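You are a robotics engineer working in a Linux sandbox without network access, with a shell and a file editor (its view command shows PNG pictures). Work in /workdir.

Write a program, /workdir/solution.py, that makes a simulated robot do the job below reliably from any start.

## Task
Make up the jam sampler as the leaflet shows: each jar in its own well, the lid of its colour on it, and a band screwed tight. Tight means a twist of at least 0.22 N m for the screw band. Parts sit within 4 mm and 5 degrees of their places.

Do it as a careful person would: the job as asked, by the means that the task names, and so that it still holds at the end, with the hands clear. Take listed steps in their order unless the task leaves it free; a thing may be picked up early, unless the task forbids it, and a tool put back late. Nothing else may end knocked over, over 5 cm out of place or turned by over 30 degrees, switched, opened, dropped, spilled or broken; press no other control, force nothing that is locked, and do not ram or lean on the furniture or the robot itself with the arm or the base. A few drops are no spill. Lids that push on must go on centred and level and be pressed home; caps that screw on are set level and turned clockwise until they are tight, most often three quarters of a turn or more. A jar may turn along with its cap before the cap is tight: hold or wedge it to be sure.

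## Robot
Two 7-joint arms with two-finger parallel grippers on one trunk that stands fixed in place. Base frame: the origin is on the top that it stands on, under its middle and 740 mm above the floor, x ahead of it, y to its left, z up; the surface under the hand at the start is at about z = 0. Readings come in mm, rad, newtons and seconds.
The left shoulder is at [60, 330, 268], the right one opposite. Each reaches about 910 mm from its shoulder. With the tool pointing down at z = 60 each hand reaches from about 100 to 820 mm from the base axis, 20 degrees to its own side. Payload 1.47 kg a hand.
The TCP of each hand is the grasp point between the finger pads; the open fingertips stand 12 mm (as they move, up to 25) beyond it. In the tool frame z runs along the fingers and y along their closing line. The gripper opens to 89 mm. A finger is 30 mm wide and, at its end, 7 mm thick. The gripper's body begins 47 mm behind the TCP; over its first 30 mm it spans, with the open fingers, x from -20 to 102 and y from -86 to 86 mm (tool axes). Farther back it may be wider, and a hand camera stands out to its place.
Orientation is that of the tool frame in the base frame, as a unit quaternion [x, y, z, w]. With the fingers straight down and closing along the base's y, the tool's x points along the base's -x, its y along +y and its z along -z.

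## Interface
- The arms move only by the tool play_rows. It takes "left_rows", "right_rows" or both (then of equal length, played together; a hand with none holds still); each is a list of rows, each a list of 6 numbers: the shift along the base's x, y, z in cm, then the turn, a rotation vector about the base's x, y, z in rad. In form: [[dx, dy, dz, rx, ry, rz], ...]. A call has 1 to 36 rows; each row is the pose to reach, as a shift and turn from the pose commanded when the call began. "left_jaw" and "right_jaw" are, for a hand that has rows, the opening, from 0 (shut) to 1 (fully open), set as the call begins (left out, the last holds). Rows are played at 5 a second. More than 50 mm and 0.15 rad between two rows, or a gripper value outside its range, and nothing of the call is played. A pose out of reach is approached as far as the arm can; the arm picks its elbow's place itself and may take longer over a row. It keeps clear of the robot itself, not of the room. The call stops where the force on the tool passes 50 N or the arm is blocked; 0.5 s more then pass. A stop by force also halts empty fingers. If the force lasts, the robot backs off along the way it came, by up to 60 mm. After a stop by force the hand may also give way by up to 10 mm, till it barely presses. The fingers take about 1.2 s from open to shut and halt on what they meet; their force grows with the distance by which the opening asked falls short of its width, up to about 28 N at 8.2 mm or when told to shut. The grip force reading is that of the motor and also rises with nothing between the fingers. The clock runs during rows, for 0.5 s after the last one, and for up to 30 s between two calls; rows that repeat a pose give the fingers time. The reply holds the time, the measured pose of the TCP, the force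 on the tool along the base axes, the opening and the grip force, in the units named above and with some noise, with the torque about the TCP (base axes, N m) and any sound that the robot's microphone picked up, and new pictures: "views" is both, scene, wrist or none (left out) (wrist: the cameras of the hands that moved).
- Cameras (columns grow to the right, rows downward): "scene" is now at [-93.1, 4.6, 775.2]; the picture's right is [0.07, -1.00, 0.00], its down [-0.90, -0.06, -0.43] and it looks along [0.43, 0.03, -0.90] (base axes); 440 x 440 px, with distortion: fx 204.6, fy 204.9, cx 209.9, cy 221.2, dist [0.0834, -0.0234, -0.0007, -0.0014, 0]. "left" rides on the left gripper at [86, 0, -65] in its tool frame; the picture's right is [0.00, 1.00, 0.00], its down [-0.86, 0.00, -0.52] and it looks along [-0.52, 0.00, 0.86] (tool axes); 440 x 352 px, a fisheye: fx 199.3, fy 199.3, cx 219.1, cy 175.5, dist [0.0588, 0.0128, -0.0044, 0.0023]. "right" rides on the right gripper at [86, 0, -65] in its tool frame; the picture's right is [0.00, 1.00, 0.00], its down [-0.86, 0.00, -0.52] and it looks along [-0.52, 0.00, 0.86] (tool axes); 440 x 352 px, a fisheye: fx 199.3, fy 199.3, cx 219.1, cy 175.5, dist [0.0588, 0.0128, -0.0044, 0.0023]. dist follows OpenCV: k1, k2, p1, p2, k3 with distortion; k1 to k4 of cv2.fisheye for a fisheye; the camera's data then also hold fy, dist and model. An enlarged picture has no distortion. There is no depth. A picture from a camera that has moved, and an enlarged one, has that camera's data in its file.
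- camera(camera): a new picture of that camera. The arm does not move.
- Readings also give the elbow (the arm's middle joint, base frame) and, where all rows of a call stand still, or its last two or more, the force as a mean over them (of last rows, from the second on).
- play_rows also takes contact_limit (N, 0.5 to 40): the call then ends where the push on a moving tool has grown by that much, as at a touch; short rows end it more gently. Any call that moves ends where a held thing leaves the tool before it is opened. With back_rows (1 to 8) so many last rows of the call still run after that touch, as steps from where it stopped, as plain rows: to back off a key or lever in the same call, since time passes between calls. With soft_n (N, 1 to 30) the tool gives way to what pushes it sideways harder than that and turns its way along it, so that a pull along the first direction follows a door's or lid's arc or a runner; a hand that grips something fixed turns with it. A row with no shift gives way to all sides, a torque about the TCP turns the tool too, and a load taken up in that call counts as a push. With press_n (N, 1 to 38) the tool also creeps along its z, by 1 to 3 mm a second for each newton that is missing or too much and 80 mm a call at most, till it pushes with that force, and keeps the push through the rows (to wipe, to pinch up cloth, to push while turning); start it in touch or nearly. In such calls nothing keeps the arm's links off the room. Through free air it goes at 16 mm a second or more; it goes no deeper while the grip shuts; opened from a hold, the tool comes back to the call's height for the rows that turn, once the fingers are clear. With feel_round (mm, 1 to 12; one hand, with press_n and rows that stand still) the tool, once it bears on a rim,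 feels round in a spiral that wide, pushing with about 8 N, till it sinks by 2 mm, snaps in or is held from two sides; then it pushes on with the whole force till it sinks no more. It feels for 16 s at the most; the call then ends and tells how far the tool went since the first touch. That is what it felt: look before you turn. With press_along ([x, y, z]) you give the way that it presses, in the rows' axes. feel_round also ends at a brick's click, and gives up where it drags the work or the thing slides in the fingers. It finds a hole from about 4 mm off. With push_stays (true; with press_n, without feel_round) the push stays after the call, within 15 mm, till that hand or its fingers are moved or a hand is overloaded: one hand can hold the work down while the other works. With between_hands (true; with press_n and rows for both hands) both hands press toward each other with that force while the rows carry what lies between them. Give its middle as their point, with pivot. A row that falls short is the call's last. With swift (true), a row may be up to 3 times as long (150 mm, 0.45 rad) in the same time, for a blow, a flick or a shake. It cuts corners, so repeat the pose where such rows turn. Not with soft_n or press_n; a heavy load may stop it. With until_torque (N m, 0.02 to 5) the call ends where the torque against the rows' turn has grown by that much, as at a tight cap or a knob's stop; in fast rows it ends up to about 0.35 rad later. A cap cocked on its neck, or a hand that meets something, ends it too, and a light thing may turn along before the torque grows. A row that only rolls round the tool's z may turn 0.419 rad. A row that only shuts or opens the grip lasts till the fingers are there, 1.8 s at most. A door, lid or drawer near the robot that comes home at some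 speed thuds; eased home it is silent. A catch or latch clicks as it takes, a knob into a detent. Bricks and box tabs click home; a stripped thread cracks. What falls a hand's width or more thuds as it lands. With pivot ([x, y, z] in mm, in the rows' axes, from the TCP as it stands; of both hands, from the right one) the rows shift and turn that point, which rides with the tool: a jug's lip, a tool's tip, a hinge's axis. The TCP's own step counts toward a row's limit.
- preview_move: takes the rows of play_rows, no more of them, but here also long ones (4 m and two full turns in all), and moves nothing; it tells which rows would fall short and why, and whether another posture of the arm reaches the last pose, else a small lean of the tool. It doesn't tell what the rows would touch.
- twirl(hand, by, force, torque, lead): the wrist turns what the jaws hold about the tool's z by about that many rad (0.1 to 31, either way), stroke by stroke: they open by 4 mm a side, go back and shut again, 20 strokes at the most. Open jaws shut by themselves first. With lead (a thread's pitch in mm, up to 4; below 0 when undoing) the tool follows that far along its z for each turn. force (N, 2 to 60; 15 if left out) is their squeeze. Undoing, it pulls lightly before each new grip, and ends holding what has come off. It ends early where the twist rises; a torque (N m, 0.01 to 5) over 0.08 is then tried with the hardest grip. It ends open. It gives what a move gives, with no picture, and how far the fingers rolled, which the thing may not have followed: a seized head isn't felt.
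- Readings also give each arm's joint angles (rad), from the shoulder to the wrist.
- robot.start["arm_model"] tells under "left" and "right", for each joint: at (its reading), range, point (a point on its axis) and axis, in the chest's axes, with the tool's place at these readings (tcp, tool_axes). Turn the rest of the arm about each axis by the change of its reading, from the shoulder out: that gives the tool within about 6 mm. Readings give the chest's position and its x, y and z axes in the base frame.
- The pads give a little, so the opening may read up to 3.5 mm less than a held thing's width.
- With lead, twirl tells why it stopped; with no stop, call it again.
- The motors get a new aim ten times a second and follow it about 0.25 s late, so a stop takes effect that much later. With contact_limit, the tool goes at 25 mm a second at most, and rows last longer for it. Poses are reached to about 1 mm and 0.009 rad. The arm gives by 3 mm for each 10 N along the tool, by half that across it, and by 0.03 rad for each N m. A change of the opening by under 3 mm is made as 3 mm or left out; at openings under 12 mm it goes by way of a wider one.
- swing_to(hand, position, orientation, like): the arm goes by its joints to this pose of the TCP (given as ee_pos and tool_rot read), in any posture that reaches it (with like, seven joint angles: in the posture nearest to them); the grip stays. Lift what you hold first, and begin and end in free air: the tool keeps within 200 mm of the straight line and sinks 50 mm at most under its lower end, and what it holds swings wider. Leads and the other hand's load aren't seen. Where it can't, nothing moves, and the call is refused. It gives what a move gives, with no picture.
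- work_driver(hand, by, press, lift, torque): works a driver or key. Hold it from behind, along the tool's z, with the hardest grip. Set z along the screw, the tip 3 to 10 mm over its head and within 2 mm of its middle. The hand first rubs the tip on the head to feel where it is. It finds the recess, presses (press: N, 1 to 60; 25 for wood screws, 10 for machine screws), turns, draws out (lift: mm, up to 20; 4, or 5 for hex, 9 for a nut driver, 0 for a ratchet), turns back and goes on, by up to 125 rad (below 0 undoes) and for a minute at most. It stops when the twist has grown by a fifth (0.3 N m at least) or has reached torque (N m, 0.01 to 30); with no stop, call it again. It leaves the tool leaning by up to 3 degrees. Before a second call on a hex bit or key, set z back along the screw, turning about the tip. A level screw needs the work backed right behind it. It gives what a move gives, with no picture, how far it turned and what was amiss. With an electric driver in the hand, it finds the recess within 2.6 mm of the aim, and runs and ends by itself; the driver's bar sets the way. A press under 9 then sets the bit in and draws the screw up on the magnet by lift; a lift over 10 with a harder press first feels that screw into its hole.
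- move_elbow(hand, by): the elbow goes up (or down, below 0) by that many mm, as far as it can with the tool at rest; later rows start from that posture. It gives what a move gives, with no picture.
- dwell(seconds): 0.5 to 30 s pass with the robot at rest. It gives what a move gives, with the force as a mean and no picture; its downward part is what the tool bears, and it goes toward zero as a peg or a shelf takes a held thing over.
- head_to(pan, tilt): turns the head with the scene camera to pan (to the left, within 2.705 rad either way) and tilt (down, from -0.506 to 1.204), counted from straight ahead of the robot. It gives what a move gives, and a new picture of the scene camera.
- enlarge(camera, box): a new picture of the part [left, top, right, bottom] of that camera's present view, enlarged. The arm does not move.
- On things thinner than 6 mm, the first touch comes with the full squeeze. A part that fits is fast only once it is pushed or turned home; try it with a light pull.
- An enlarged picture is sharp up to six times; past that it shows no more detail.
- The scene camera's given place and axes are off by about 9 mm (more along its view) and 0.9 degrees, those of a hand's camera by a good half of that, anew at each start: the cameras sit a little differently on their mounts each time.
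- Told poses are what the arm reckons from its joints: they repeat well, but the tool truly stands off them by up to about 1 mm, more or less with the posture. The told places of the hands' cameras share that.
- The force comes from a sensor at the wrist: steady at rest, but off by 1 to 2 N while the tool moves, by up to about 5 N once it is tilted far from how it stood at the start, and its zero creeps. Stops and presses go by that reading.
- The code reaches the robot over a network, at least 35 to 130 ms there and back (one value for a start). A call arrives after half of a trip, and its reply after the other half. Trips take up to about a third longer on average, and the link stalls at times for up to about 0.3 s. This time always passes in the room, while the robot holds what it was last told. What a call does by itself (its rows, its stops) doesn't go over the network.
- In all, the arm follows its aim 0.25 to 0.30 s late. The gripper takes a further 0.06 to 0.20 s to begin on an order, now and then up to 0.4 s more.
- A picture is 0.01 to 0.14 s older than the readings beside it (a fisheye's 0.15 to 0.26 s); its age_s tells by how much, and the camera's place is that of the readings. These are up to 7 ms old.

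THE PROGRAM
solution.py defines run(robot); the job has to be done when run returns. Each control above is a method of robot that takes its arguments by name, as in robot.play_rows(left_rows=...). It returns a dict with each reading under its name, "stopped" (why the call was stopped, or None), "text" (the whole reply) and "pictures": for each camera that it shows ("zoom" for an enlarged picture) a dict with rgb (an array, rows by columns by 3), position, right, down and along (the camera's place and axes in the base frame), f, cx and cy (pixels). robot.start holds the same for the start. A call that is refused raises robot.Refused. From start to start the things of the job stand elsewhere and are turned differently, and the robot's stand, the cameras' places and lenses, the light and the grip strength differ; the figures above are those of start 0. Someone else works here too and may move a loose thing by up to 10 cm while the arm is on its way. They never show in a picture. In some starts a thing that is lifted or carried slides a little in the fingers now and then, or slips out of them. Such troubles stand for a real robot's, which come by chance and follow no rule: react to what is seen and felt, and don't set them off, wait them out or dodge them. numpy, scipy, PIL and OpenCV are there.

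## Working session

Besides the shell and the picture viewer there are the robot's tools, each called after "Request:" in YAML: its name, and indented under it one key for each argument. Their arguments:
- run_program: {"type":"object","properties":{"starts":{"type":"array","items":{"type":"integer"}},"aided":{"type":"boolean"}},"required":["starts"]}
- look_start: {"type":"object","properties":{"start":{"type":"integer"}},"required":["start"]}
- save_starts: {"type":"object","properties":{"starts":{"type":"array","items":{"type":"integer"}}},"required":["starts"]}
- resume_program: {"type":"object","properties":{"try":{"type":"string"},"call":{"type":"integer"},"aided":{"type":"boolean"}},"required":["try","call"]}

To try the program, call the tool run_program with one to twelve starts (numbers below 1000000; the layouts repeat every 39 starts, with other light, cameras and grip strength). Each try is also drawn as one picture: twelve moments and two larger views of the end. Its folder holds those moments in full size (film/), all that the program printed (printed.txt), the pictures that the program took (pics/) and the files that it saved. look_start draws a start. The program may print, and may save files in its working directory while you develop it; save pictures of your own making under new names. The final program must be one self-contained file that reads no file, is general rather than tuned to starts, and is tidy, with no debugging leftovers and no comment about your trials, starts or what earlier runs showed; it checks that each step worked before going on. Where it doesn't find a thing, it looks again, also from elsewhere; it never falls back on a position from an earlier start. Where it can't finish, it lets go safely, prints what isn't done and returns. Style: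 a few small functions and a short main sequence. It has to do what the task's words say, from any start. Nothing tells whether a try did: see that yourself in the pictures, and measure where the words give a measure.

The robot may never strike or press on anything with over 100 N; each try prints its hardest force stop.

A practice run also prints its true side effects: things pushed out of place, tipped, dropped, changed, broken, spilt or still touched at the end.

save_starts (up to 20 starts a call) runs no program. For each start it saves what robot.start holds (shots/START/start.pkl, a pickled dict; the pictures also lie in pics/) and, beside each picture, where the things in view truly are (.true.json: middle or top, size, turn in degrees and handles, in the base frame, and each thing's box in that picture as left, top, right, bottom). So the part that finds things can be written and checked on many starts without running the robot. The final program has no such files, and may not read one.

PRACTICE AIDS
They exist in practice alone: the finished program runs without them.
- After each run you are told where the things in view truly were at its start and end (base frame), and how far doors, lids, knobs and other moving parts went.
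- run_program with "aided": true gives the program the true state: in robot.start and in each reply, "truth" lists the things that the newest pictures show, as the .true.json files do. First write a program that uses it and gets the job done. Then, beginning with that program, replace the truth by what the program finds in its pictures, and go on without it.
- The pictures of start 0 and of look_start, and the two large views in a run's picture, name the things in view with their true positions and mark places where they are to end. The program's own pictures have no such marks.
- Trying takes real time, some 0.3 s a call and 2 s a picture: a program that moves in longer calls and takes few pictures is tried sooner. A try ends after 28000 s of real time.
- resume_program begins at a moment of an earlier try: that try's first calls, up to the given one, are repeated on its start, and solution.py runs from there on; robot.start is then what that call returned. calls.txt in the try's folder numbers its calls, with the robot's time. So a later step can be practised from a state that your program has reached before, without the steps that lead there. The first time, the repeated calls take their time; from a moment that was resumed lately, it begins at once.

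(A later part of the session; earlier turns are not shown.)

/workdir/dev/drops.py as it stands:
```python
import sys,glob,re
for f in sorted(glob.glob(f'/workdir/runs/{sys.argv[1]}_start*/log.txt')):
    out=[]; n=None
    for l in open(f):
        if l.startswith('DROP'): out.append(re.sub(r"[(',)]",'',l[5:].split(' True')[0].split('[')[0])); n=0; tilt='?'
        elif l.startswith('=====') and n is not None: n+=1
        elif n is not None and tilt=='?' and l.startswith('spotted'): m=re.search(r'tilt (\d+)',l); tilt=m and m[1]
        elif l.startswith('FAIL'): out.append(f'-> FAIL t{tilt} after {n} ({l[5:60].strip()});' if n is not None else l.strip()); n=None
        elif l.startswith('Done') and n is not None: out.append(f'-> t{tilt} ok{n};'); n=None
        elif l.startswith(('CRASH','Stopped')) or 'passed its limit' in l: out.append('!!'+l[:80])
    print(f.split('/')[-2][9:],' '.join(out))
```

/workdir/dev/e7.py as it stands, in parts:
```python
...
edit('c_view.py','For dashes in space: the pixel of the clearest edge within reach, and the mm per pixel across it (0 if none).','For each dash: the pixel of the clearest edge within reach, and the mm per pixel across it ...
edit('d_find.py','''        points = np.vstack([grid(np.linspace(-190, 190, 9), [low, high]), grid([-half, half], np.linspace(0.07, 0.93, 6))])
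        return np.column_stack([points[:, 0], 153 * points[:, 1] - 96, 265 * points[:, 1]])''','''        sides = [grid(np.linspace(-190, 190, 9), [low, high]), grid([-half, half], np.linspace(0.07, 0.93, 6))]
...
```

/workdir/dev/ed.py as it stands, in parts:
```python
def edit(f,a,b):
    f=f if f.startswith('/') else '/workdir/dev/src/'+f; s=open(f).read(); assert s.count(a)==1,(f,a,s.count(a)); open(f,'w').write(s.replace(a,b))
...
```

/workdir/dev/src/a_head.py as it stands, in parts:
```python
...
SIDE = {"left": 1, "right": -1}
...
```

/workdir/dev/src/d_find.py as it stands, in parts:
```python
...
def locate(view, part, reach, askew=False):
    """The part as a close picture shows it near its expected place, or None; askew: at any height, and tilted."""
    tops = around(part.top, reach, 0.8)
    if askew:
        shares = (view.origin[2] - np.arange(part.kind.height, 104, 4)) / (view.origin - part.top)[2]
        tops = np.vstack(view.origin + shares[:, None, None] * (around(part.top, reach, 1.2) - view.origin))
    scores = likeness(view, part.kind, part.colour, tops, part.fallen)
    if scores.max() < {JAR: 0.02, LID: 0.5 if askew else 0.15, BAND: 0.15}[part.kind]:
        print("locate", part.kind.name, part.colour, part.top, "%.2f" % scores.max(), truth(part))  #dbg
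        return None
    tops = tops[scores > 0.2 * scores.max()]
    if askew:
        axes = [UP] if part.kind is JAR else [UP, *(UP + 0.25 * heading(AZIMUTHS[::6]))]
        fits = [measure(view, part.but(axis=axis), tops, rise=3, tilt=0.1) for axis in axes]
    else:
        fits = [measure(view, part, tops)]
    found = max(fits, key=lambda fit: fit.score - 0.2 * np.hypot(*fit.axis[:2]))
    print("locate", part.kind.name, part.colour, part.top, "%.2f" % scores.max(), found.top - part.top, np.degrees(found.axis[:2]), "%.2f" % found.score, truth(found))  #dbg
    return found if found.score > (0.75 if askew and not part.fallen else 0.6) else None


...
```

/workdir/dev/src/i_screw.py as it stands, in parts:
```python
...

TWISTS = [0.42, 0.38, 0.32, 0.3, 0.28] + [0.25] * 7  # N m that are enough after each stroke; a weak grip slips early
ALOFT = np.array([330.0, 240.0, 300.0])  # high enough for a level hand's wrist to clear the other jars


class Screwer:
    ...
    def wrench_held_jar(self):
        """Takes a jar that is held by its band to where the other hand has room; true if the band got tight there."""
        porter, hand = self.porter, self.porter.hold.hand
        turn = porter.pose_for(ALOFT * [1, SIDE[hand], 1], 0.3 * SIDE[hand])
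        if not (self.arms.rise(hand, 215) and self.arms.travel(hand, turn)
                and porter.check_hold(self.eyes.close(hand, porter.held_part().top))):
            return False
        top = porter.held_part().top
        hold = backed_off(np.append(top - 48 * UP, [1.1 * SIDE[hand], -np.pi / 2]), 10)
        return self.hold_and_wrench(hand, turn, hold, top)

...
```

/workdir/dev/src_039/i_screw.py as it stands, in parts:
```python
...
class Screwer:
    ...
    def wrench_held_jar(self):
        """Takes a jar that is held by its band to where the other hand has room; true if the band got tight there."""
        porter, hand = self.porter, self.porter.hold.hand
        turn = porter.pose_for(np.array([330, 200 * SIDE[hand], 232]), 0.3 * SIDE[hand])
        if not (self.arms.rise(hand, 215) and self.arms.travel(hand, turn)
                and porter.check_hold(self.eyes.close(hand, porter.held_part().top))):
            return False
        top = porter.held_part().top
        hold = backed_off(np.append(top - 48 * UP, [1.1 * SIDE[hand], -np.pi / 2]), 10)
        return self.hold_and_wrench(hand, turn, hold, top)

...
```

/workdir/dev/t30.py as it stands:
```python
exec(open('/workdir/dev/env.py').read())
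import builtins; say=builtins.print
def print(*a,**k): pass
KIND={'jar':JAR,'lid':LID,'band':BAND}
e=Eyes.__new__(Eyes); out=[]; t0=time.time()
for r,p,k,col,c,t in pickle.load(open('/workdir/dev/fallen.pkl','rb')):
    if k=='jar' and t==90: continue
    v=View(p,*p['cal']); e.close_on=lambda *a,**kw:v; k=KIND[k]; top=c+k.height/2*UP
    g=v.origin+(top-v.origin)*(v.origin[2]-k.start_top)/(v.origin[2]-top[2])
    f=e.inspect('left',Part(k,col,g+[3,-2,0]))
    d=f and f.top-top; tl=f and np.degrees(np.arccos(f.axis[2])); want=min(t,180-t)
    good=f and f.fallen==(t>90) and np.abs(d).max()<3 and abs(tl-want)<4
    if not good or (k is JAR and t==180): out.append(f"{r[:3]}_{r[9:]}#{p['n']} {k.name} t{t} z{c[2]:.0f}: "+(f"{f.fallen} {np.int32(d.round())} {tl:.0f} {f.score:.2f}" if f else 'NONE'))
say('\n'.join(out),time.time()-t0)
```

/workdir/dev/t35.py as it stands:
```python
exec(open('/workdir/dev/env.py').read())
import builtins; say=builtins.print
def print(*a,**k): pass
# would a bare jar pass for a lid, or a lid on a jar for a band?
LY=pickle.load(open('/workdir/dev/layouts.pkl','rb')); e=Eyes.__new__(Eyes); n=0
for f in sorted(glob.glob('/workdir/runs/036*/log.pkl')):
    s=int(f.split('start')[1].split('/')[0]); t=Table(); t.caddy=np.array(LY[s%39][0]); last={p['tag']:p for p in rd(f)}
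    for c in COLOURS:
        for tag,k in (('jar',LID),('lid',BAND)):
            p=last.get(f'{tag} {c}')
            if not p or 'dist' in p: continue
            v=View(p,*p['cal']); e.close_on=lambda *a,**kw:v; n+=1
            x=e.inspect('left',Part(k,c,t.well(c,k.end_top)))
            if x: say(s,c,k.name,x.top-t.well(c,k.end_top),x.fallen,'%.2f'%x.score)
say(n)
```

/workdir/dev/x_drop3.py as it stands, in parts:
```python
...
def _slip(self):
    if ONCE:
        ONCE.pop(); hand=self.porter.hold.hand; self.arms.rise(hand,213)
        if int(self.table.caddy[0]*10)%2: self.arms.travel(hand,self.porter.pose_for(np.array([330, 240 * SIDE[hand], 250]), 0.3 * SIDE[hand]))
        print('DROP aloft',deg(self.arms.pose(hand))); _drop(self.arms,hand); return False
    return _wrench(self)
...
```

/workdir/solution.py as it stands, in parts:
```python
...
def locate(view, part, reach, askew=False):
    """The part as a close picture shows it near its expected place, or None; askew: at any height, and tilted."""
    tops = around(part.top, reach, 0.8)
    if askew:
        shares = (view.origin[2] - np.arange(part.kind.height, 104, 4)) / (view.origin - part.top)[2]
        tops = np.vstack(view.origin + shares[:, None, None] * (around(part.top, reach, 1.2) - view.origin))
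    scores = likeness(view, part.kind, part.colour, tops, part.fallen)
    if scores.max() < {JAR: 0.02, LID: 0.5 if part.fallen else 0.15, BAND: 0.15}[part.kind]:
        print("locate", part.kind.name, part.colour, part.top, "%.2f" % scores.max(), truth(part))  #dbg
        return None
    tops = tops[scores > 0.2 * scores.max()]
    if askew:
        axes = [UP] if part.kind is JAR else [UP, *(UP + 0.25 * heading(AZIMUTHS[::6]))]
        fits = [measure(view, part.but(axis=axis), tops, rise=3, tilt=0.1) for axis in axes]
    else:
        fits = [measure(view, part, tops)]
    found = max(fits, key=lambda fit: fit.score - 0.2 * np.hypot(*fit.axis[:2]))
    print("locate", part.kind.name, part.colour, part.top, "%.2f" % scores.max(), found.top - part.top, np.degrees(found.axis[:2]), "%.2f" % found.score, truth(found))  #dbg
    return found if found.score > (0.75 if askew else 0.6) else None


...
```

```bash
cd /workdir/dev; python3 - <<'E'
from ed import *
edit('d_find.py','LID: 0.5 if part.fallen else 0.15','LID: 0.5 if askew else 0.15')
edit('d_find.py','(0.75 if askew else 0.6)','(0.75 if askew and not part.fallen else 0.6)')
edit('i_screw.py','np.array([330, 200 * SIDE[hand], 232])','ALOFT * [1, SIDE[hand], 1]')
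edit('i_screw.py','''a weak grip slips early
''','''a weak grip slips early
ALOFT = np.array([330.0, 240.0, 300.0])  # high enough for a level hand's wrist to clear the other jars
''')
edit('/workdir/dev/x_drop3.py','np.array([330, 200 * SIDE[hand], 232])','np.array([330, 240 * SIDE[hand], 250])')
E
python3 t30.py | grep jar; python3 t35.py; ./build.sh dev/x_drop3.py
```

```text
032_47#217 jar t180 z35: True [ 0 -1  0] 1 0.76
032_47#249 jar t180 z35: NONE
032_47#282 jar t180 z35: True [ 0 -1  1] 1 0.70
039_5#71 jar t180 z35: True [ 2 -1  2] 0 0.73
039_5#90 jar t180 z35: True [0 0 0] 0 0.82
039_5#135 jar t180 z35: True [ 0 -2 -3] 3 0.68
039_8#72 jar t180 z35: True [-1  0 -1] 1 0.80
039_8#74 jar t180 z35: True [-1 -1 -1] 1 0.78
039_8#113 jar t180 z35: True [ 3 -2  4] 0 0.91
88
1609 solution.py
```

Request:
run_program:
  starts: [3,4,5,8,10,11,16,35]
  aided: true

```text
start 3: the program ran to its end; ended at 2254 s after 1474 calls; force stops 0; side effects: none; picture: runs/041_start3/film.png
truly, at the start (base frame, mm): jam caddy middle [195.0, -139.0, 14.0], turned 173.0 degrees; strawberry jam jar middle [362.0, 185.0, 35.0], turned -90.0 degrees; red flat lid middle [250.0, -493.0, 22.0], turned -169.0 degrees; grape jam jar middle [83.0, 215.0, 35.0], turned 118.0 degrees; purple flat lid middle [146.0, -424.0, 22.0], turned -169.0 degrees; peach jam jar middle [248.0, 25.0, 35.0], turned 70.0 degrees; orange flat lid middle [232.0, -407.0, 22.0], turned -169.0 degrees; mint jam jar middle [245.0, 177.0, 35.0], turned -164.0 degrees; green flat lid middle [164.0, -510.0, 22.0], turned -169.0 degrees; screw band middle [249.0, -313.0, 7.0], turned -5.0 degrees; screw band middle [370.0, -521.0, 7.0], turned 8.0 degrees; screw band middle [271.0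, 353.0, 7.0], turned 143.0 degrees; screw band middle [455.0, 117.0, 7.0], turned -120.0 degrees; green and cream tile middle [200.0, -762.0, 10.0], turned -92.0 degrees; red and cream tile middle [200.0, -682.0, 10.0], turned -89.0 degrees; blue and yellow tile middle [200.0, -602.0, 10.0], turned -92.0 degrees
truly, at the end (base frame, mm):

start 4: the program ran to its end; ended at 1771 s after 1149 calls; force stops 0; side effects: none; picture: runs/041_start4/film.png
truly, at the start (base frame, mm): jam caddy middle [325.0, -190.0, 14.0], turned -90.0 degrees; strawberry jam jar middle [163.0, 212.0, 35.0], turned -147.0 degrees; red flat lid middle [246.0, -524.0, 22.0], turned -173.0 degrees; grape jam jar middle [269.0, 154.0, 35.0], turned 45.0 degrees; purple flat lid middle [148.0, -447.0, 22.0], turned -173.0 degrees; peach jam jar middle [134.0, 30.0, 35.0], turned 4.0 degrees; orange flat lid middle [235.0, -436.0, 22.0], turned -173.0 degrees; mint jam jar middle [434.0, 117.0, 35.0], turned 88.0 degrees; green flat lid middle [159.0, -535.0, 22.0], turned -173.0 degrees; screw band middle [460.0, -129.0, 7.0], turned 159.0 degrees; screw band middle [523.0, -473.0, 7.0], turned -107.0 degrees; screw band middle [430.0, 13.0, 7.0], turned 92.0 degrees; screw band middle [188.0, -249.0, 7.0], turned -106.0 degrees; red and cream tile middle [250.0, -732.0, 10.0], turned -89.0 degrees; blue and yellow tile middle [250.0, -652.0, 10.0], turned -92.0 degrees; green and cream tile middle [250.0, -812.0, 10.0], turned -92.0 degrees
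truly, at the end (base frame, mm): jam caddy middle [325.0, -190.0, 14.0], turned -90.0 degrees; strawberry jam jar middle [186.0, 364.0, 28.0], turned 82.0 degrees; red flat lid middle [246.0, -524.0, 22.0], turned -173.0 degrees; grape jam jar middle [340.0, -146.0, 47.0], turned 14.0 degrees; purple flat lid middle [339.0, -146.0, 82.0], turned -75.0 degrees; peach jam jar middle [350.0, -220.0, 50.0], turned -52.0 degrees; orange flat lid middle [379.0, -204.0, 63.0], turned -62.0 degrees; mint jam jar middle [340.0, -320.0, 47.0], turned 131.0 degrees; green flat lid middle [341.0, -320.0, 82.0], turned -79.0 degrees; screw band middle [376.0, -205.0, 61.0], turned 99.0 degrees; screw band middle [521.0, -474.0, 7.0], turned -97.0 degrees; screw band middle [340.0, -146.0, 78.0], turned 66.0 degrees; screw band middle [340.0, -320.0, 78.0], turned 115.0 degrees; rotor vane middle [317.0, 690.0, 40.0], turned -90.0 degrees; red and cream tile middle [250.0, -732.0, 10.0], turned -89.0 degrees; blue and yellow tile middle [250.0, -652.0, 10.0], turned -92.0 degrees

start 5: the program ran to its end; ended at 1708 s after 1097 calls; force stops 0; side effects: none; picture: runs/041_start5/film.png
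truly, at the start (base frame, mm): jam caddy middle [279.0, 125.0, 14.0], turned -166.0 degrees; strawberry jam jar middle [592.0, 538.0, 35.0], turned -143.0 degrees; red flat lid middle [286.0, -141.0, 22.0], turned 167.0 degrees; grape jam jar middle [312.0, 330.0, 35.0], turned -40.0 degrees; purple flat lid middle [220.0, -35.0, 22.0], turned 167.0 degrees; peach jam jar middle [467.0, 535.0, 35.0], turned 108.0 degrees; orange flat lid middle [305.0, -55.0, 22.0], turned 167.0 degrees; mint jam jar middle [256.0, 526.0, 35.0], turned 15.0 degrees; green flat lid middle [200.0, -121.0, 22.0], turned 167.0 degrees; screw band middle [614.0, -103.0, 7.0], turned 83.0 degrees; screw band middle [446.0, -96.0, 7.0], turned -79.0 degrees; screw band middle [208.0, 328.0, 7.0], turned -29.0 degrees; screw band middle [153.0, 529.0, 7.0], turned 111.0 degrees; sampler leaflet middle [605.0, 205.0, 133.0], turned -94.0 degrees; lid rest middle [253.0, -88.0, 10.0], turned -103.0 degrees; red and cream tile middle [330.0, -252.0, 10.0], turned -85.0 degrees
truly, at the end (base frame, mm): jam caddy middle [279.0, 124.0, 14.0], turned -166.0 degrees; strawberry jam jar middle [590.0, 449.0, 28.0], turned 138.0 degrees; red flat lid middle [286.0, -141.0, 22.0], turned 167.0 degrees; grape jam jar middle [326.0, 120.0, 47.0], turned -91.0 degrees; purple flat lid middle [325.0, 120.0, 82.0], turned -172.0 degrees; peach jam jar middle [241.0, 99.0, 47.0], turned 52.0 degrees; orange flat lid middle [241.0, 99.0, 82.0], turned -81.0 degrees; mint jam jar middle [158.0, 81.0, 47.0], turned -60.0 degrees; green flat lid middle [158.0, 81.0, 82.0], turned 151.0 degrees; screw band middle [614.0, -103.0, 7.0], turned 83.0 degrees; screw band middle [158.0, 81.0, 78.0], turned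 -69.0 degrees; screw band middle [241.0, 99.0, 78.0], turned -63.0 degrees; screw band middle [326.0, 120.0, 78.0], turned -39.0 degrees; green and cream tile middle [250.0, -412.0, 10.0], turned -92.0 degrees

start 8: the program ran to its end; ended at 1275 s after 681 calls; force stops 0; side effects: none; picture: runs/041_start8/film.png
truly, at the start (base frame, mm): jam caddy middle [261.0, -136.0, 14.0], turned -9.0 degrees; strawberry jam jar middle [109.0, 192.0, 35.0], turned 76.0 degrees; red flat lid middle [290.0, -530.0, 22.0], turned 173.0 degrees; grape jam jar middle [325.0, 212.0, 35.0], turned 141.0 degrees; purple flat lid middle [213.0, -432.0, 22.0], turned 173.0 degrees; peach jam jar middle [418.0, 215.0, 35.0], turned 115.0 degrees; orange flat lid middle [301.0, -442.0, 22.0], turned 173.0 degrees; mint jam jar middle [250.0, 95.0, 35.0], turned -33.0 degrees; green flat lid middle [203.0, -519.0, 22.0], turned 173.0 degrees; screw band middle [395.0, -352.0, 7.0], turned -33.0 degrees; screw band middle [241.0, -289.0, 7.0], turned -113.0 degrees; screw band middle [348.0, -6.0, 7.0], turned -78.0 degrees; screw band middle [606.0, 170.0, 7.0], turned 134.0 degrees; sampler leaflet middle [585.0, -141.0, 133.0], turned -85.0 degrees; lid rest middle [252.0, -481.0, 10.0], turned -97.0 degrees
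truly, at the end (base frame, mm): jam caddy middle [262.0, -136.0, 14.0], turned -9.0 degrees; strawberry jam jar middle [136.0, -103.0, 47.0], turned 124.0 degrees; red flat lid middle [135.0, -103.0, 82.0], turned -81.0 degrees; grape jam jar middle [221.0, -117.0, 47.0], turned 103.0 degrees; purple flat lid middle [221.0, -117.0, 82.0], turned -144.0 degrees; peach jam jar middle [305.0, -129.0, 47.0], turned 85.0 degrees; orange flat lid middle [281.0, -396.0, 7.0], turned 179.0 degrees; mint jam jar middle [393.0, -142.0, 47.0], turned -14.0 degrees; green flat lid middle [393.0, -142.0, 82.0], turned -127.0 degrees; screw band middle [395.0, -352.0, 7.0], turned -33.0 degrees; screw band middle [393.0, -142.0, 78.0], turned -107.0 degrees; screw band middle [221.0, -117.0, 78.0], turned -126.0 degrees; screw band middle [136.0, -103.0, 78.0], turned 77.0 degrees; rotor vane middle [317.0, 690.0, 40.0], turned -90.0 degrees; red and cream tile middle [250.0, -732.0, 10.0], turned -89.0 degrees; blue and yellow tile middle [250.0, -652.0, 10.0], turned -92.0 degrees

start 10: the program ran to its end; ended at 1679 s after 1086 calls; force stops 0; side effects: none; picture: runs/041_start10/film.png
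truly, at the start (base frame, mm): jam caddy middle [249.0, -149.0, 14.0], turned -174.0 degrees; strawberry jam jar middle [103.0, 5.0, 35.0], turned 39.0 degrees; red flat lid middle [403.0, -498.0, 22.0], turned -153.0 degrees; grape jam jar middle [362.0, 120.0, 35.0], turned 75.0 degrees; purple flat lid middle [284.0, -460.0, 22.0], turned -153.0 degrees; peach jam jar middle [371.0, 249.0, 35.0], turned 7.0 degrees; orange flat lid middle [362.0, -419.0, 22.0], turned -153.0 degrees; mint jam jar middle [342.0, -12.0, 35.0], turned -26.0 degrees; green flat lid middle [324.0, -538.0, 22.0], turned -153.0 degrees; screw band middle [207.0, -303.0, 7.0], turned -158.0 degrees; screw band middle [381.0, -290.0, 7.0], turned -56.0 degrees; screw band middle [208.0, -5.0, 7.0], turned 62.0 degrees; screw band middle [143.0, 120.0, 7.0], turned 96.0 degrees; lid rest middle [343.0, -479.0, 10.0], turned -63.0 degrees; red and cream tile middle [330.0, -652.0, 10.0], turned -85.0 degrees; blue and yellow tile middle [250.0, -652.0, 10.0], turned -92.0 degrees
truly, at the end (base frame, mm): jam caddy middle [250.0, -149.0, 14.0], turned -174.0 degrees; strawberry jam jar middle [381.0, -149.0, 47.0], turned 168.0 degrees; red flat lid middle [381.0, -149.0, 82.0], turned -149.0 degrees; grape jam jar middle [295.0, -159.0, 47.0], turned 58.0 degrees; purple flat lid middle [295.0, -159.0, 82.0], turned -98.0 degrees; peach jam jar middle [210.0, -166.0, 47.0], turned -54.0 degrees; orange flat lid middle [210.0, -166.0, 82.0], turned -82.0 degrees; mint jam jar middle [123.0, -175.0, 47.0], turned -82.0 degrees; green flat lid middle [123.0, -174.0, 82.0], turned -62.0 degrees; screw band middle [210.0, -166.0, 78.0], turned -159.0 degrees; screw band middle [295.0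, -159.0, 78.0], turned 19.0 degrees; screw band middle [318.0, -73.0, 24.0], turned -126.0 degrees; screw band middle [381.0, -149.0, 78.0], turned 42.0 degrees; rotor vane middle [317.0, 690.0, 40.0], turned -90.0 degrees; red and cream tile middle [250.0, -732.0, 10.0], turned -89.0 degrees; blue and yellow tile middle [250.0, -652.0, 10.0], turned -92.0 degrees

start 11: the program ran to its end; ended at 1475 s after 880 calls; force stops 0; side effects: none; picture: runs/041_start11/film.png
truly, at the start (base frame, mm): jam caddy middle [239.0, -139.0, 14.0], turned -176.0 degrees; strawberry jam jar middle [350.0, 247.0, 35.0], turned 97.0 degrees; red flat lid middle [333.0, -408.0, 22.0], turned 167.0 degrees; grape jam jar middle [379.0, 398.0, 35.0], turned 31.0 degrees; purple flat lid middle [266.0, -302.0, 22.0], turned 167.0 degrees; peach jam jar middle [525.0, 295.0, 35.0], turned -14.0 degrees; orange flat lid middle [352.0, -322.0, 22.0], turned 167.0 degrees; mint jam jar middle [296.0, 59.0, 35.0], turned 174.0 degrees; green flat lid middle [247.0, -388.0, 22.0], turned 167.0 degrees; screw band middle [552.0, -292.0, 7.0], turned -169.0 degrees; screw band middle [448.0, -313.0, 7.0], turned -170.0 degrees; screw band middle [199.0, 81.0, 7.0], turned 119.0 degrees; screw band middle [223.0, 258.0, 7.0], turned 21.0 degrees; sampler leaflet middle [590.0, -9.0, 133.0], turned -74.0 degrees; lid rest middle [300.0, -355.0, 10.0], turned -103.0 degrees; red and cream tile middle [330.0, -552.0, 10.0], turned -85.0 degrees
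truly, at the end (base frame, mm): jam caddy middle [240.0, -139.0, 14.0], turned -176.0 degrees; strawberry jam jar middle [369.0, -143.0, 47.0], turned 29.0 degrees; red flat lid middle [368.0, -143.0, 82.0], turned -179.0 degrees; grape jam jar middle [285.0, -148.0, 47.0], turned -35.0 degrees; purple flat lid middle [284.0, -148.0, 82.0], turned -179.0 degrees; peach jam jar middle [199.0, -155.0, 47.0], turned -57.0 degrees; orange flat lid middle [199.0, -155.0, 82.0], turned -154.0 degrees; mint jam jar middle [113.0, -161.0, 47.0], turned -16.0 degrees; green flat lid middle [113.0, -161.0, 82.0], turned 175.0 degrees; screw band middle [285.0, -148.0, 78.0], turned -38.0 degrees; screw band middle [199.0, -155.0, 78.0], turned -156.0 degrees; screw band middle [113.0, -161.0, 78.0], turned 33.0 degrees; screw band middle [369.0, -143.0, 78.0], turned 7.0 degrees; green and cream tile middle [250.0, -712.0, 10.0], turned -92.0 degrees; rotor vane middle [317.0, 790.0, 40.0], turned -90.0 degrees; red and cream tile middle [250.0, -632.0, 10.0], turned -89.0 degrees

start 16: the program ran to its end; ended at 1929 s after 1157 calls; force stops 0; side effects: none; picture: runs/041_start16/film.png
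truly, at the start (base frame, mm): jam caddy middle [307.0, 158.0, 14.0], turned -94.0 degrees; strawberry jam jar middle [126.0, 451.0, 35.0], turned 30.0 degrees; red flat lid middle [303.0, -166.0, 22.0], turned 178.0 degrees; grape jam jar middle [259.0, 437.0, 35.0], turned -76.0 degrees; purple flat lid middle [218.0, -76.0, 22.0], turned 178.0 degrees; peach jam jar middle [430.0, 215.0, 35.0], turned -118.0 degrees; orange flat lid middle [306.0, -78.0, 22.0], turned 178.0 degrees; mint jam jar middle [442.0, 99.0, 35.0], turned -162.0 degrees; green flat lid middle [215.0, -164.0, 22.0], turned 178.0 degrees; screw band middle [638.0, -114.0, 7.0], turned -58.0 degrees; screw band middle [448.0, -11.0, 7.0], turned 38.0 degrees; screw band middle [172.0, 139.0, 7.0], turned 115.0 degrees; screw band middle [169.0, 310.0, 7.0], turned -135.0 degrees; sampler leaflet middle [614.0, 169.0, 133.0], turned -89.0 degrees; lid rest middle [261.0, -121.0, 10.0], turned -92.0 degrees
truly, at the end (base frame, mm): jam caddy middle [306.0, 158.0, 14.0], turned -94.0 degrees; strawberry jam jar middle [329.0, 286.0, 47.0], turned -57.0 degrees; red flat lid middle [329.0, 286.0, 82.0], turned 18.0 degrees; grape jam jar middle [342.0, 205.0, 56.0], turned 172.0 degrees; purple flat lid middle [335.0, 171.0, 56.0], turned 170.0 degrees; peach jam jar middle [319.0, 114.0, 47.0], turned 171.0 degrees; orange flat lid middle [318.0, 114.0, 82.0], turned 108.0 degrees; mint jam jar middle [314.0, 27.0, 47.0], turned 168.0 degrees; green flat lid middle [314.0, 27.0, 82.0], turned -178.0 degrees; screw band middle [314.0, 27.0, 78.0], turned -48.0 degrees; screw band middle [319.0, 114.0, 78.0], turned 10.0 degrees; screw band middle [336.0, 174.0, 56.0], turned -11.0 degrees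; screw band middle [329.0, 286.0, 78.0], turned 178.0 degrees; green and cream tile middle [250.0, -512.0, 10.0], turned -92.0 degrees; red and cream tile middle [330.0, -512.0, 10.0], turned 177.0 degrees; rotor vane middle [317.0, 990.0, 40.0], turned -90.0 degrees

start 35: the program ran to its end; ended at 1476 s after 804 calls; force stops 0; side effects: none; picture: runs/041_start35/film.png
truly, at the start (base frame, mm): jam caddy middle [219.0, 108.0, 14.0], turned 179.0 degrees; strawberry jam jar middle [574.0, 461.0, 35.0], turned 52.0 degrees; red flat lid middle [423.0, -115.0, 22.0], turned 168.0 degrees; grape jam jar middle [226.0, 584.0, 35.0], turned -125.0 degrees; purple flat lid middle [356.0, -10.0, 22.0], turned 168.0 degrees; peach jam jar middle [419.0, 532.0, 35.0], turned -64.0 degrees; orange flat lid middle [442.0, -29.0, 22.0], turned 168.0 degrees; mint jam jar middle [302.0, 269.0, 35.0], turned -120.0 degrees; green flat lid middle [337.0, -96.0, 22.0], turned 168.0 degrees; screw band middle [90.0, -194.0, 7.0], turned -167.0 degrees; screw band middle [116.0, -73.0, 7.0], turned -26.0 degrees; screw band middle [414.0, 332.0, 7.0], turned -67.0 degrees; screw band middle [193.0, 355.0, 7.0], turned 155.0 degrees; sampler leaflet middle [630.0, 116.0, 133.0], turned -83.0 degrees; lid rest middle [389.0, -63.0, 10.0], turned -102.0 degrees
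truly, at the end (base frame, mm): jam caddy middle [219.0, 108.0, 14.0], turned 179.0 degrees; strawberry jam jar middle [347.0, 93.0, 47.0], turned -152.0 degrees; red flat lid middle [348.0, 93.0, 82.0], turned -21.0 degrees; grape jam jar middle [261.0, 95.0, 47.0], turned 129.0 degrees; purple flat lid middle [260.0, 95.0, 82.0], turned -141.0 degrees; peach jam jar middle [177.0, 94.0, 47.0], turned -134.0 degrees; orange flat lid middle [461.0, 149.0, 2.0], turned -105.0 degrees; mint jam jar middle [89.0, 97.0, 47.0], turned -7.0 degrees; green flat lid middle [89.0, 96.0, 82.0], turned 46.0 degrees; screw band middle [347.0, 93.0, 78.0], turned 134.0 degrees; screw band middle [261.0, 95.0, 78.0], turned 88.0 degrees; screw band middle [376.0, 387.0, 7.0], turned -53.0 degrees; screw band middle [89.0, 97.0, 78.0], turned -61.0 degrees; green and cream tile middle [250.0, -512.0, 10.0], turned -92.0 degrees; red and cream tile middle [330.0, -512.0, 10.0], turned 177.0 degrees; rotor vane middle [317.0, 990.0, 40.0], turned -90.0 degrees
```

```bash
cd /workdir && cp -r dev/src dev/src_041 && python3 dev/drops.py 041 | cut -c1-220 | head -120; grep -l CRASH runs/041*/log.txt; wc -l dev/src/*.py
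```

```text
10 jar red -> t90 ok1; jar green -> t90 ok3; lid red -> t0 ok2; lid orange -> t0 ok1; band purple -> t? ok2; FAIL band on the green jar the band could not be brought to its place
11 jar red -> t0 ok1; jar green -> t90 ok2; lid red -> t13 ok2; lid orange -> t155 ok1; band purple -> t0 ok3;
16 jar red -> t0 ok1; jar green -> t180 ok2; lid red -> t0 ok1; lid orange -> t10 ok4; band purple -> t180 ok2; aloft  -> FAIL t0 after 12 (band of the purple jar tight the band could not be brou);
3 jar red -> FAIL t? after 11 (red jar in its well the jar could not be brought to its); jar green -> t90 ok2; lid orange -> FAIL t0 after 11 (lid on the orange jar the lid could not be brought to i); band purple -> t0 o
35 jar red -> t90 ok1; jar green -> t0 ok1; lid red -> t0 ok1; lid orange -> FAIL t179 after 11 (lid on the orange jar the lid could not be brought to i); band purple -> t0 ok2; aloft  -> t0 ok2;
4 jar red -> FAIL t90 after 11 (red jar in its well the jar could not be brought to its); jar green -> t90 ok1; lid orange -> t0 ok2; band purple -> t0 ok4; aloft  -> FAIL t0 after 12 (band of the orange jar tight the ba
5 jar red -> FAIL t90 after 11 (red jar in its well the jar could not be brought to its); jar green -> t0 ok1; lid orange -> t0 ok1; band purple -> t180 ok2;
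8 jar red -> t180 ok1; jar green -> t0 ok1; lid red -> t0 ok1; lid orange -> FAIL t17 after 11 (lid on the orange jar the lid could not be brought to i); band purple -> t180 ok5;
   41 dev/src/a_head.py
  151 dev/src/b_geom.py
  133 dev/src/c_view.py
  252 dev/src/d_find.py
  199 dev/src/e_plan.py
  169 dev/src/f_arms.py
  160 dev/src/g_eyes.py
  260 dev/src/h_job.py
  126 dev/src/i_screw.py
   28 dev/src/j_main.py
 1519 total
```

```bash
cd /workdir && cat dev/src/a_head.py dev/src/b_geom.py dev/src/c_view.py
```

```text
"""Makes up the jam sampler: jars into their wells, lids on, bands on and tight.

Lengths are in mm, angles in rad. A pose is [x, y, z, azimuth, lean]: the TCP, the compass
direction of the hand's camera, and how far the wrist leans over in that direction.
"""
from collections import namedtuple
from contextlib import suppress
from functools import partial
from itertools import combinations, product

import cv2
import numpy as np
from scipy.optimize import least_squares
from scipy.spatial.transform import Rotation

HANDS = ("left", "right")
OTHER = {"left": "right", "right": "left"}
SIDE = {"left": 1, "right": -1}
SHOULDER = {hand: np.array([60.0, 330.0 * SIDE[hand], 268.0]) for hand in HANDS}
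FULL_OPENING, AJAR = 89.0, 66.0
FINGERTIP = 22.5
WRIST = 247.0
UP = np.array([0.0, 0.0, 1.0])

COLOURS = ("red", "purple", "orange", "green")
WELL_X = dict(zip(COLOURS, (-129.0, -43.0, 43.0, 129.0)))
WELL_Y, WELL_RADIUS, LABEL_Y, CADDY_TOP = 14.0, 29.0, -38.0, 28.0

# grip: depth of the fingertips under the top; start_top, end_top: height of the top before and after placing
Kind = namedtuple("Kind", "name radius height grip opening start_top end_top")
JAR = Kind("jar", 28.0, 70.0, 34.5, 74.0, 70.0, 82.0)
LID = Kind("lid", 25.0, 4.0, 5.5, 66.0, 24.0, 84.0)
BAND = Kind("band", 28.0, 14.0, 11.2, 70.0, 14.0, 85.0)
ENDWISE_JAR = Kind("jar", 35.0, 56.0, 40.0, FULL_OPENING, 56.0, 82.0)  # a lying jar, taken from end to end
TOPPLED_GRIP = 54.0  # a jar that lies on its side is taken this far from its mouth


class GiveUp(Exception):
    """A step cannot be finished."""


# ---------------------------------------------------------------- geometry

def wrap(angle):
    return (angle + np.pi) % (2 * np.pi) - np.pi


def heading(angle):
    """Level unit vectors in the given compass directions."""
    angle = np.asarray(angle, float)
    return np.stack([np.cos(angle), np.sin(angle), np.zeros_like(angle)], -1)


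def from_frame(frame, points):
    """Base coordinates of points given in the level frame (x, y, yaw)."""
    axes = np.array([heading(frame[2]), heading(frame[2] + np.pi / 2), UP])
    return np.asarray(points) @ axes + [frame[0], frame[1], 0]


def to_frame(frame, points):
    return from_frame((0, 0, -frame[2]), points - [frame[0], frame[1], 0])


def tool_axes(poses):
    out, lean = heading(poses[..., 3]), poses[..., 4:5]
    x = np.cos(lean) * out - np.sin(lean) * UP
    z = -np.sin(lean) * out - np.cos(lean) * UP
    return np.stack([x, np.cross(z, x), z], -1)


def wrist_offset(hand, poses):
    """The wrist as seen from the shoulder."""
    return poses[..., :3] - WRIST * tool_axes(poses)[..., 2] - SHOULDER[hand]


def bearing(hand, poses):
    offset = wrist_offset(hand, poses)
    return np.arctan2(offset[..., 1], offset[..., 0])


def shifted(poses, shift):
    poses = np.array(poses, float)
    poses[..., :3] += shift
    return poses


def at_height(poses, z):
    poses = np.array(poses, float)
    poses[..., 2] = z
    return poses


def backed_off(poses, distance=70):
    return shifted(poses, -distance * tool_axes(poses)[..., 2])


def grip_poses(hand, point, azimuths, lean):
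    """Poses whose pads close on the upright line through point, their lowest corners level with it."""
    poses = np.array([[0, 0, 0, azimuth, lean] for azimuth in azimuths], float)
    across = np.clip(24 * np.sin(lean), -15, 15)
    rise = (15 - abs(across)) * abs(np.sin(lean))
    poses[:, :3] = point + rise * UP - tool_axes(poses) @ [across, 0, FINGERTIP]
    poses[:, 3] = bearing(hand, poses) + wrap(poses[:, 3] - bearing(hand, poses))
    return poses


def sweep(hand, start, end, step=42.0, turn=0.135):
    """Poses from start to end, eased at both ends, with the wrist on an arc round its shoulder."""
    ends = np.array([start, end])
    radii, bearings = np.linalg.norm(wrist_offset(hand, ends)[:, :2], axis=1), bearing(hand, ends)

    def between(shares):
        poses = start + shares[:, None] * (end - start)
        arc = np.interp(shares, [0, 1], radii)[:, None] * heading(np.interp(shares, [0, 1], bearings))
        poses[:, :2] += (arc - wrist_offset(hand, poses))[:, :2]
        return poses

    pace = np.diff(between(np.linspace(0, 1, 21)), axis=0) * 20
    count = int(max(np.linalg.norm(pace[:, :3], axis=1).max() / step, np.linalg.norm(pace[0, 3:]) / turn)) + 1
    return between(np.append((np.arange(count) + 0.5) / count, 1))


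def path(hand, corners):
    """Poses through all corners, after the first."""
    kept = [corners[0]]
    for corner in corners[1:-1]:
        if min(np.abs((corner - near) * [1, 1, 1, 100, 100]).max() for near in (kept[-1], corners[-1])) > 3:
            kept.append(corner)
    return np.vstack([sweep(hand, *leg) for leg in zip(kept, kept[1:] + corners[-1:])])


def forearm(hand, poses):
    """Points along the forearm, from the wrist to an elbow that stands straight up."""
    outward = heading(bearing(hand, poses))
    end = wrist_offset(hand, poses) - 76 * outward
    span = np.linalg.norm(end, axis=-1, keepdims=True)
    pitch = np.arcsin(end[:, 2:] / span) + np.arccos(np.clip((span**2 + 298**2 - 351**2) / (2 * 298 * span), -1, 1))
    elbow = 298 * (np.cos(pitch) * outward + np.sin(pitch) * UP)
    return SHOULDER[hand] + np.linspace(end, elbow, 6, axis=1)


def arm_balls(hand, poses, opening):
    """Centres and radii of balls that fill the fingers, gripper, camera, wrist and forearm."""
    y = opening / 2
    finger = [(x, y + 4, z, 4.5) for x in (-10.5, 10.5) for z in (17, 10, 3, -4, -11)]
    finger += [(0, y + 6, 2, 7), (0, y + 13, -18, 14), (0, y + 22, -40, 17), (0, y / 2 + 30, -66, 20), (0, 20, -70, 23)]
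    body = [(0, 0, -115, 48), (-46, 0, -105, 30), (90, 0, -75, 24), (60, 0, -115, 26),
            (0, 0, -160, 45), (0, 0, -205, 45), (0, 0, -WRIST, 55)]
    balls = np.vstack([finger, np.multiply(finger, [1, -1, 1, 1]), body])
    centres = poses[:, None, :3] + np.einsum("nij,kj->nki", tool_axes(poses), balls[:, :3])
    return np.concatenate([centres, forearm(hand, poses)], 1), np.append(balls[:, 3], [52, 55, 60, 65, 70, 75])


def arms_gap(hand, poses, other_pose):
    """For each pose of one arm, its distance from the other arm."""
    centres, radii = arm_balls(hand, poses, AJAR)
    others = arm_balls(OTHER[hand], other_pose[None], AJAR)[0][0]
    return (np.linalg.norm(centres[:, :, None] - others, axis=-1) - radii[:, None] - radii).min((1, 2))


def post_gap(points, x, y, radius, top):
    """Distance of points from an upright cylinder."""
    side, over = np.hypot(points[..., 0] - x, points[..., 1] - y) - radius, points[..., 2] - top
    return np.hypot(np.maximum(side, 0), np.maximum(over, 0)) + np.minimum(np.maximum(side, over), 0)


def caddy_gap(points, caddy):
    return (np.abs(to_frame(caddy, points)) - [178, 54, CADDY_TOP]).max(-1)


def leaflet_gap(points, leaflet):
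    x, y, z = np.moveaxis(to_frame(leaflet, points), -1, 0)
    return np.maximum.reduce([np.abs(x) - 210, 0.5 * z - 0.866 * (y + 96), z - 265])


def rear_gap(points, leaflet):
    """Distance of points from what may stand behind the table, of which the leaflet marks the back."""
    return leaflet[0] + 150 - points[..., 0]


def neighbours_gap(points, lane):
    """Distance of points from the back of the table outside this job's lane, where tall things may stand."""
    x, y, z = np.moveaxis(points, -1, 0)
    return np.maximum.reduce([np.minimum(y - min(lane), max(lane) - y), 480 - x, z - 320])


def robot_gap(points):
    """Distance of points from the camera mast and the arms' columns."""
    posts = [(0, 0, 50, 60), (30, 0, 30, 103), (-25, 0, 28, 800), (60, 330, 63, 330), (60, -330, 63, 330)]
    return np.minimum.reduce([post_gap(points, *post) for post in posts])


# ---------------------------------------------------------------- cameras

# the hues in degrees at which a tint begins, is full from, is full to and ends; then the saturations that it needs
TINTS = {"red": ((-22, -12, 9, 15), (0.12, 0.3)), "purple": ((242, 258, 320, 336), (0.06, 0.15)),
         "orange": ((18, 22, 36, 40), (0.3, 0.55)), "green": ((85, 99, 141, 155), (0.1, 0.25)),
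         "gold": ((33, 39, 72, 88), (0.11, 0.25))}


def grid(*axes):
    return np.stack(np.meshgrid(*axes, indexing="ij"), -1).reshape(-1, len(axes)).astype(float)


def ramp(values, low, high):
    return np.clip((values - low) / (high - low), 0, 1)


def tint_pictures(rgb, overexposed):
    """For each tint, how much each pixel has of it. An overexposed orange looks yellow, so that counts as both."""
    restored = np.maximum(rgb, overexposed * rgb.max(-1, keepdims=True) * np.float32([1.05, 1, 1]))
    hue, saturation, value = cv2.split(cv2.cvtColor(restored, cv2.COLOR_RGB2HSV))
    saturation = saturation * value / (value + 0.1)
    tints = {name: np.float32(np.interp(hue, hues, [0, 1, 1, 0], period=360)) * ramp(saturation, *saturations)
             for name, (hues, saturations) in TINTS.items()}
    return dict(tints, orange=np.minimum(tints["orange"] + tints["gold"] * overexposed[..., 0], 1),
                any=ramp(saturation, 0.15, 0.35), pale=np.log(rgb.min(-1) + 0.1),
                bright=np.log(restored[..., :2].min(-1) + 0.1))


class View:
    """A picture with its camera's place; error is how that camera sits off on its mount, grey its colour cast."""

    def __init__(self, picture, error=np.zeros(6), grey=None):
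        self.picture = picture
        self.set_error(error)
        self.rgb = cv2.GaussianBlur(picture["rgb"].astype(np.float32), (0, 0), 0.7)
        self.grey = self.table_grey() if grey is None else grey
        overexposed = ramp(self.rgb, 235, 250)
        self.rgb /= np.float32(110 * self.grey)
        self.tints = tint_pictures(self.rgb, overexposed)

    def set_error(self, error):
        told = np.array([self.picture[name] for name in ("right", "down", "along")], float).T
        self.origin = np.array(self.picture["position"], float) + told @ error[:3]
        self.axes = told @ Rotation.from_rotvec(error[3:]).as_matrix()

    def table_grey(self):
        colours = self.sample(grid(np.arange(50, 650, 12), np.arange(-600, 600, 12), [0]))
        colours = colours[colours.min(1) > np.maximum(25, 0.65 * colours.max(1))]
        return np.median(colours / colours.mean(1, keepdims=True), 0) if len(colours) else np.ones(3)

    def blurred(self, tint, length):
        """The picture of a tint, blurred by about that length on the table."""
        return cv2.GaussianBlur(self.tints[tint], (0, 0), length * self.picture["f"] / self.origin[2])

    def project(self, points):
        lens = self.picture
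        x, y, z = np.moveaxis((points - self.origin) @ self.axes, -1, 0)
        if lens.get("model") == "fisheye":
            off_axis = np.maximum(np.hypot(x, y), 1e-9)
            angle = np.arctan2(off_axis, z)
            scale = angle * np.polyval([*lens["dist"][::-1], 1], angle**2) / off_axis
        else:
            scale = 1 / np.maximum(z, 1e-3)
            if "dist" in lens:
                square = np.minimum((x * x + y * y) * scale**2, 3)
                scale = scale * (1 + lens["dist"][0] * square + lens["dist"][1] * square**2)
        return np.stack([lens["cx"] + lens["f"] * x * scale, lens["cy"] + lens.get("fy", lens["f"]) * y * scale], -1)

    def lookup(self, pixels, image=None):
        """The picture's values at pixels; 0 outside it."""
        image = self.rgb if image is None else image
        flat = pixels.astype(np.float32).reshape(-1, 2)
        padded = np.pad(flat, ((0, 1024 - len(flat) % 1024), (0, 0))).reshape(-1, 1024, 2)
        values = cv2.remap(image, padded, None, cv2.INTER_LINEAR).reshape(-1, *image.shape[2:])
        return values[:len(flat)].reshape(*pixels.shape[:-1], *image.shape[2:])

    def sample(self, points, image=None):
        return self.lookup(self.project(points), image)

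    def crossings(self, dashes):
        """The pixel of each dash in space, and the picture's direction across it."""
        ends = self.project(dashes)
        across = (ends[..., 1, ::-1] - ends[..., 0, ::-1]) * [1, -1]
        return ends[..., 0, :], across / np.linalg.norm(across, axis=-1, keepdims=True)

    def contrast(self, pixels, across):
        before, after = self.lookup(pixels - across), self.lookup(pixels + across)
        return np.linalg.norm(after - before, axis=-1) * (np.minimum(before, after).max(-1) > 0.05)

    def best_place(self, dashes, places):
        """The place at which the dashes lie on the most edges."""
        pixels, across = self.crossings(places[:, None, None] + dashes)
        width = max(0.7 * self.picture["f"] / np.linalg.norm(places[0] - self.origin), 1)
        return places[np.tanh(4 * self.contrast(pixels, width * across)).sum(1).argmax()]

    def snap(self, dashes, reach):
        """For each dash: the pixel of the clearest edge within reach, and the mm per pixel across it (0 if none)."""
        pixels, across = self.crossings(dashes)
        size = np.linalg.norm(dashes[:, 0] - self.origin, axis=1, keepdims=True) / self.picture["f"]
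        steps = np.linspace(-1, 1, 41)
        trials = pixels[:, None] + (across * np.maximum(reach / size, 2))[:, None] * steps[:, None]
        contrast = self.contrast(trials, (across * np.maximum(0.4 / size, 1))[:, None]) * (1 - 0.4 * steps**2)
        best = contrast.argmax(1)
        clear = (contrast.max(1) > 0.04) & (np.abs(steps[best]) < 1)
        return trials[np.arange(len(best)), best], across * size * clear[:, None]


def fit_edges(views, outline, start, spread, reaches):
    """The figures near start for which outline(figures, view) lies on edges, and the share of it that does."""
    def misfit(figures):
        gaps = [((view.project(outline(figures, view)[:, 0]) - pixels) * across).sum(1)
                for view, (pixels, across) in zip(views, edges)]
        return np.concatenate(gaps)

    def residuals(offsets):
        gaps = misfit(start + offsets * spread) / (reach / 5)
        return np.append(np.sign(gaps) * np.sqrt(np.log1p(gaps**2)), offsets)

    offsets = np.zeros(len(start))
    for reach in reaches:
        edges = [view.snap(outline(start + offsets * spread, view), reach) for view in views]
        offsets = least_squares(residuals, offsets, method="lm", ftol=1e-4).x
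    seen = np.concatenate([across.any(1) for _, across in edges])
    return start + offsets * spread, np.mean(seen & (np.abs(misfit(start + offsets * spread)) < reach / 3))


def best_frame(score, places, yaws):
    """The level frame (x, y, yaw) with the highest score(places, yaw), and that score."""
    scores = np.array([score(places[:, None], yaw) for yaw in yaws])
    i, j = np.unravel_index(scores.argmax(), scores.shape)
    return np.append(places[j, :2], yaws[i]), scores.max()
```

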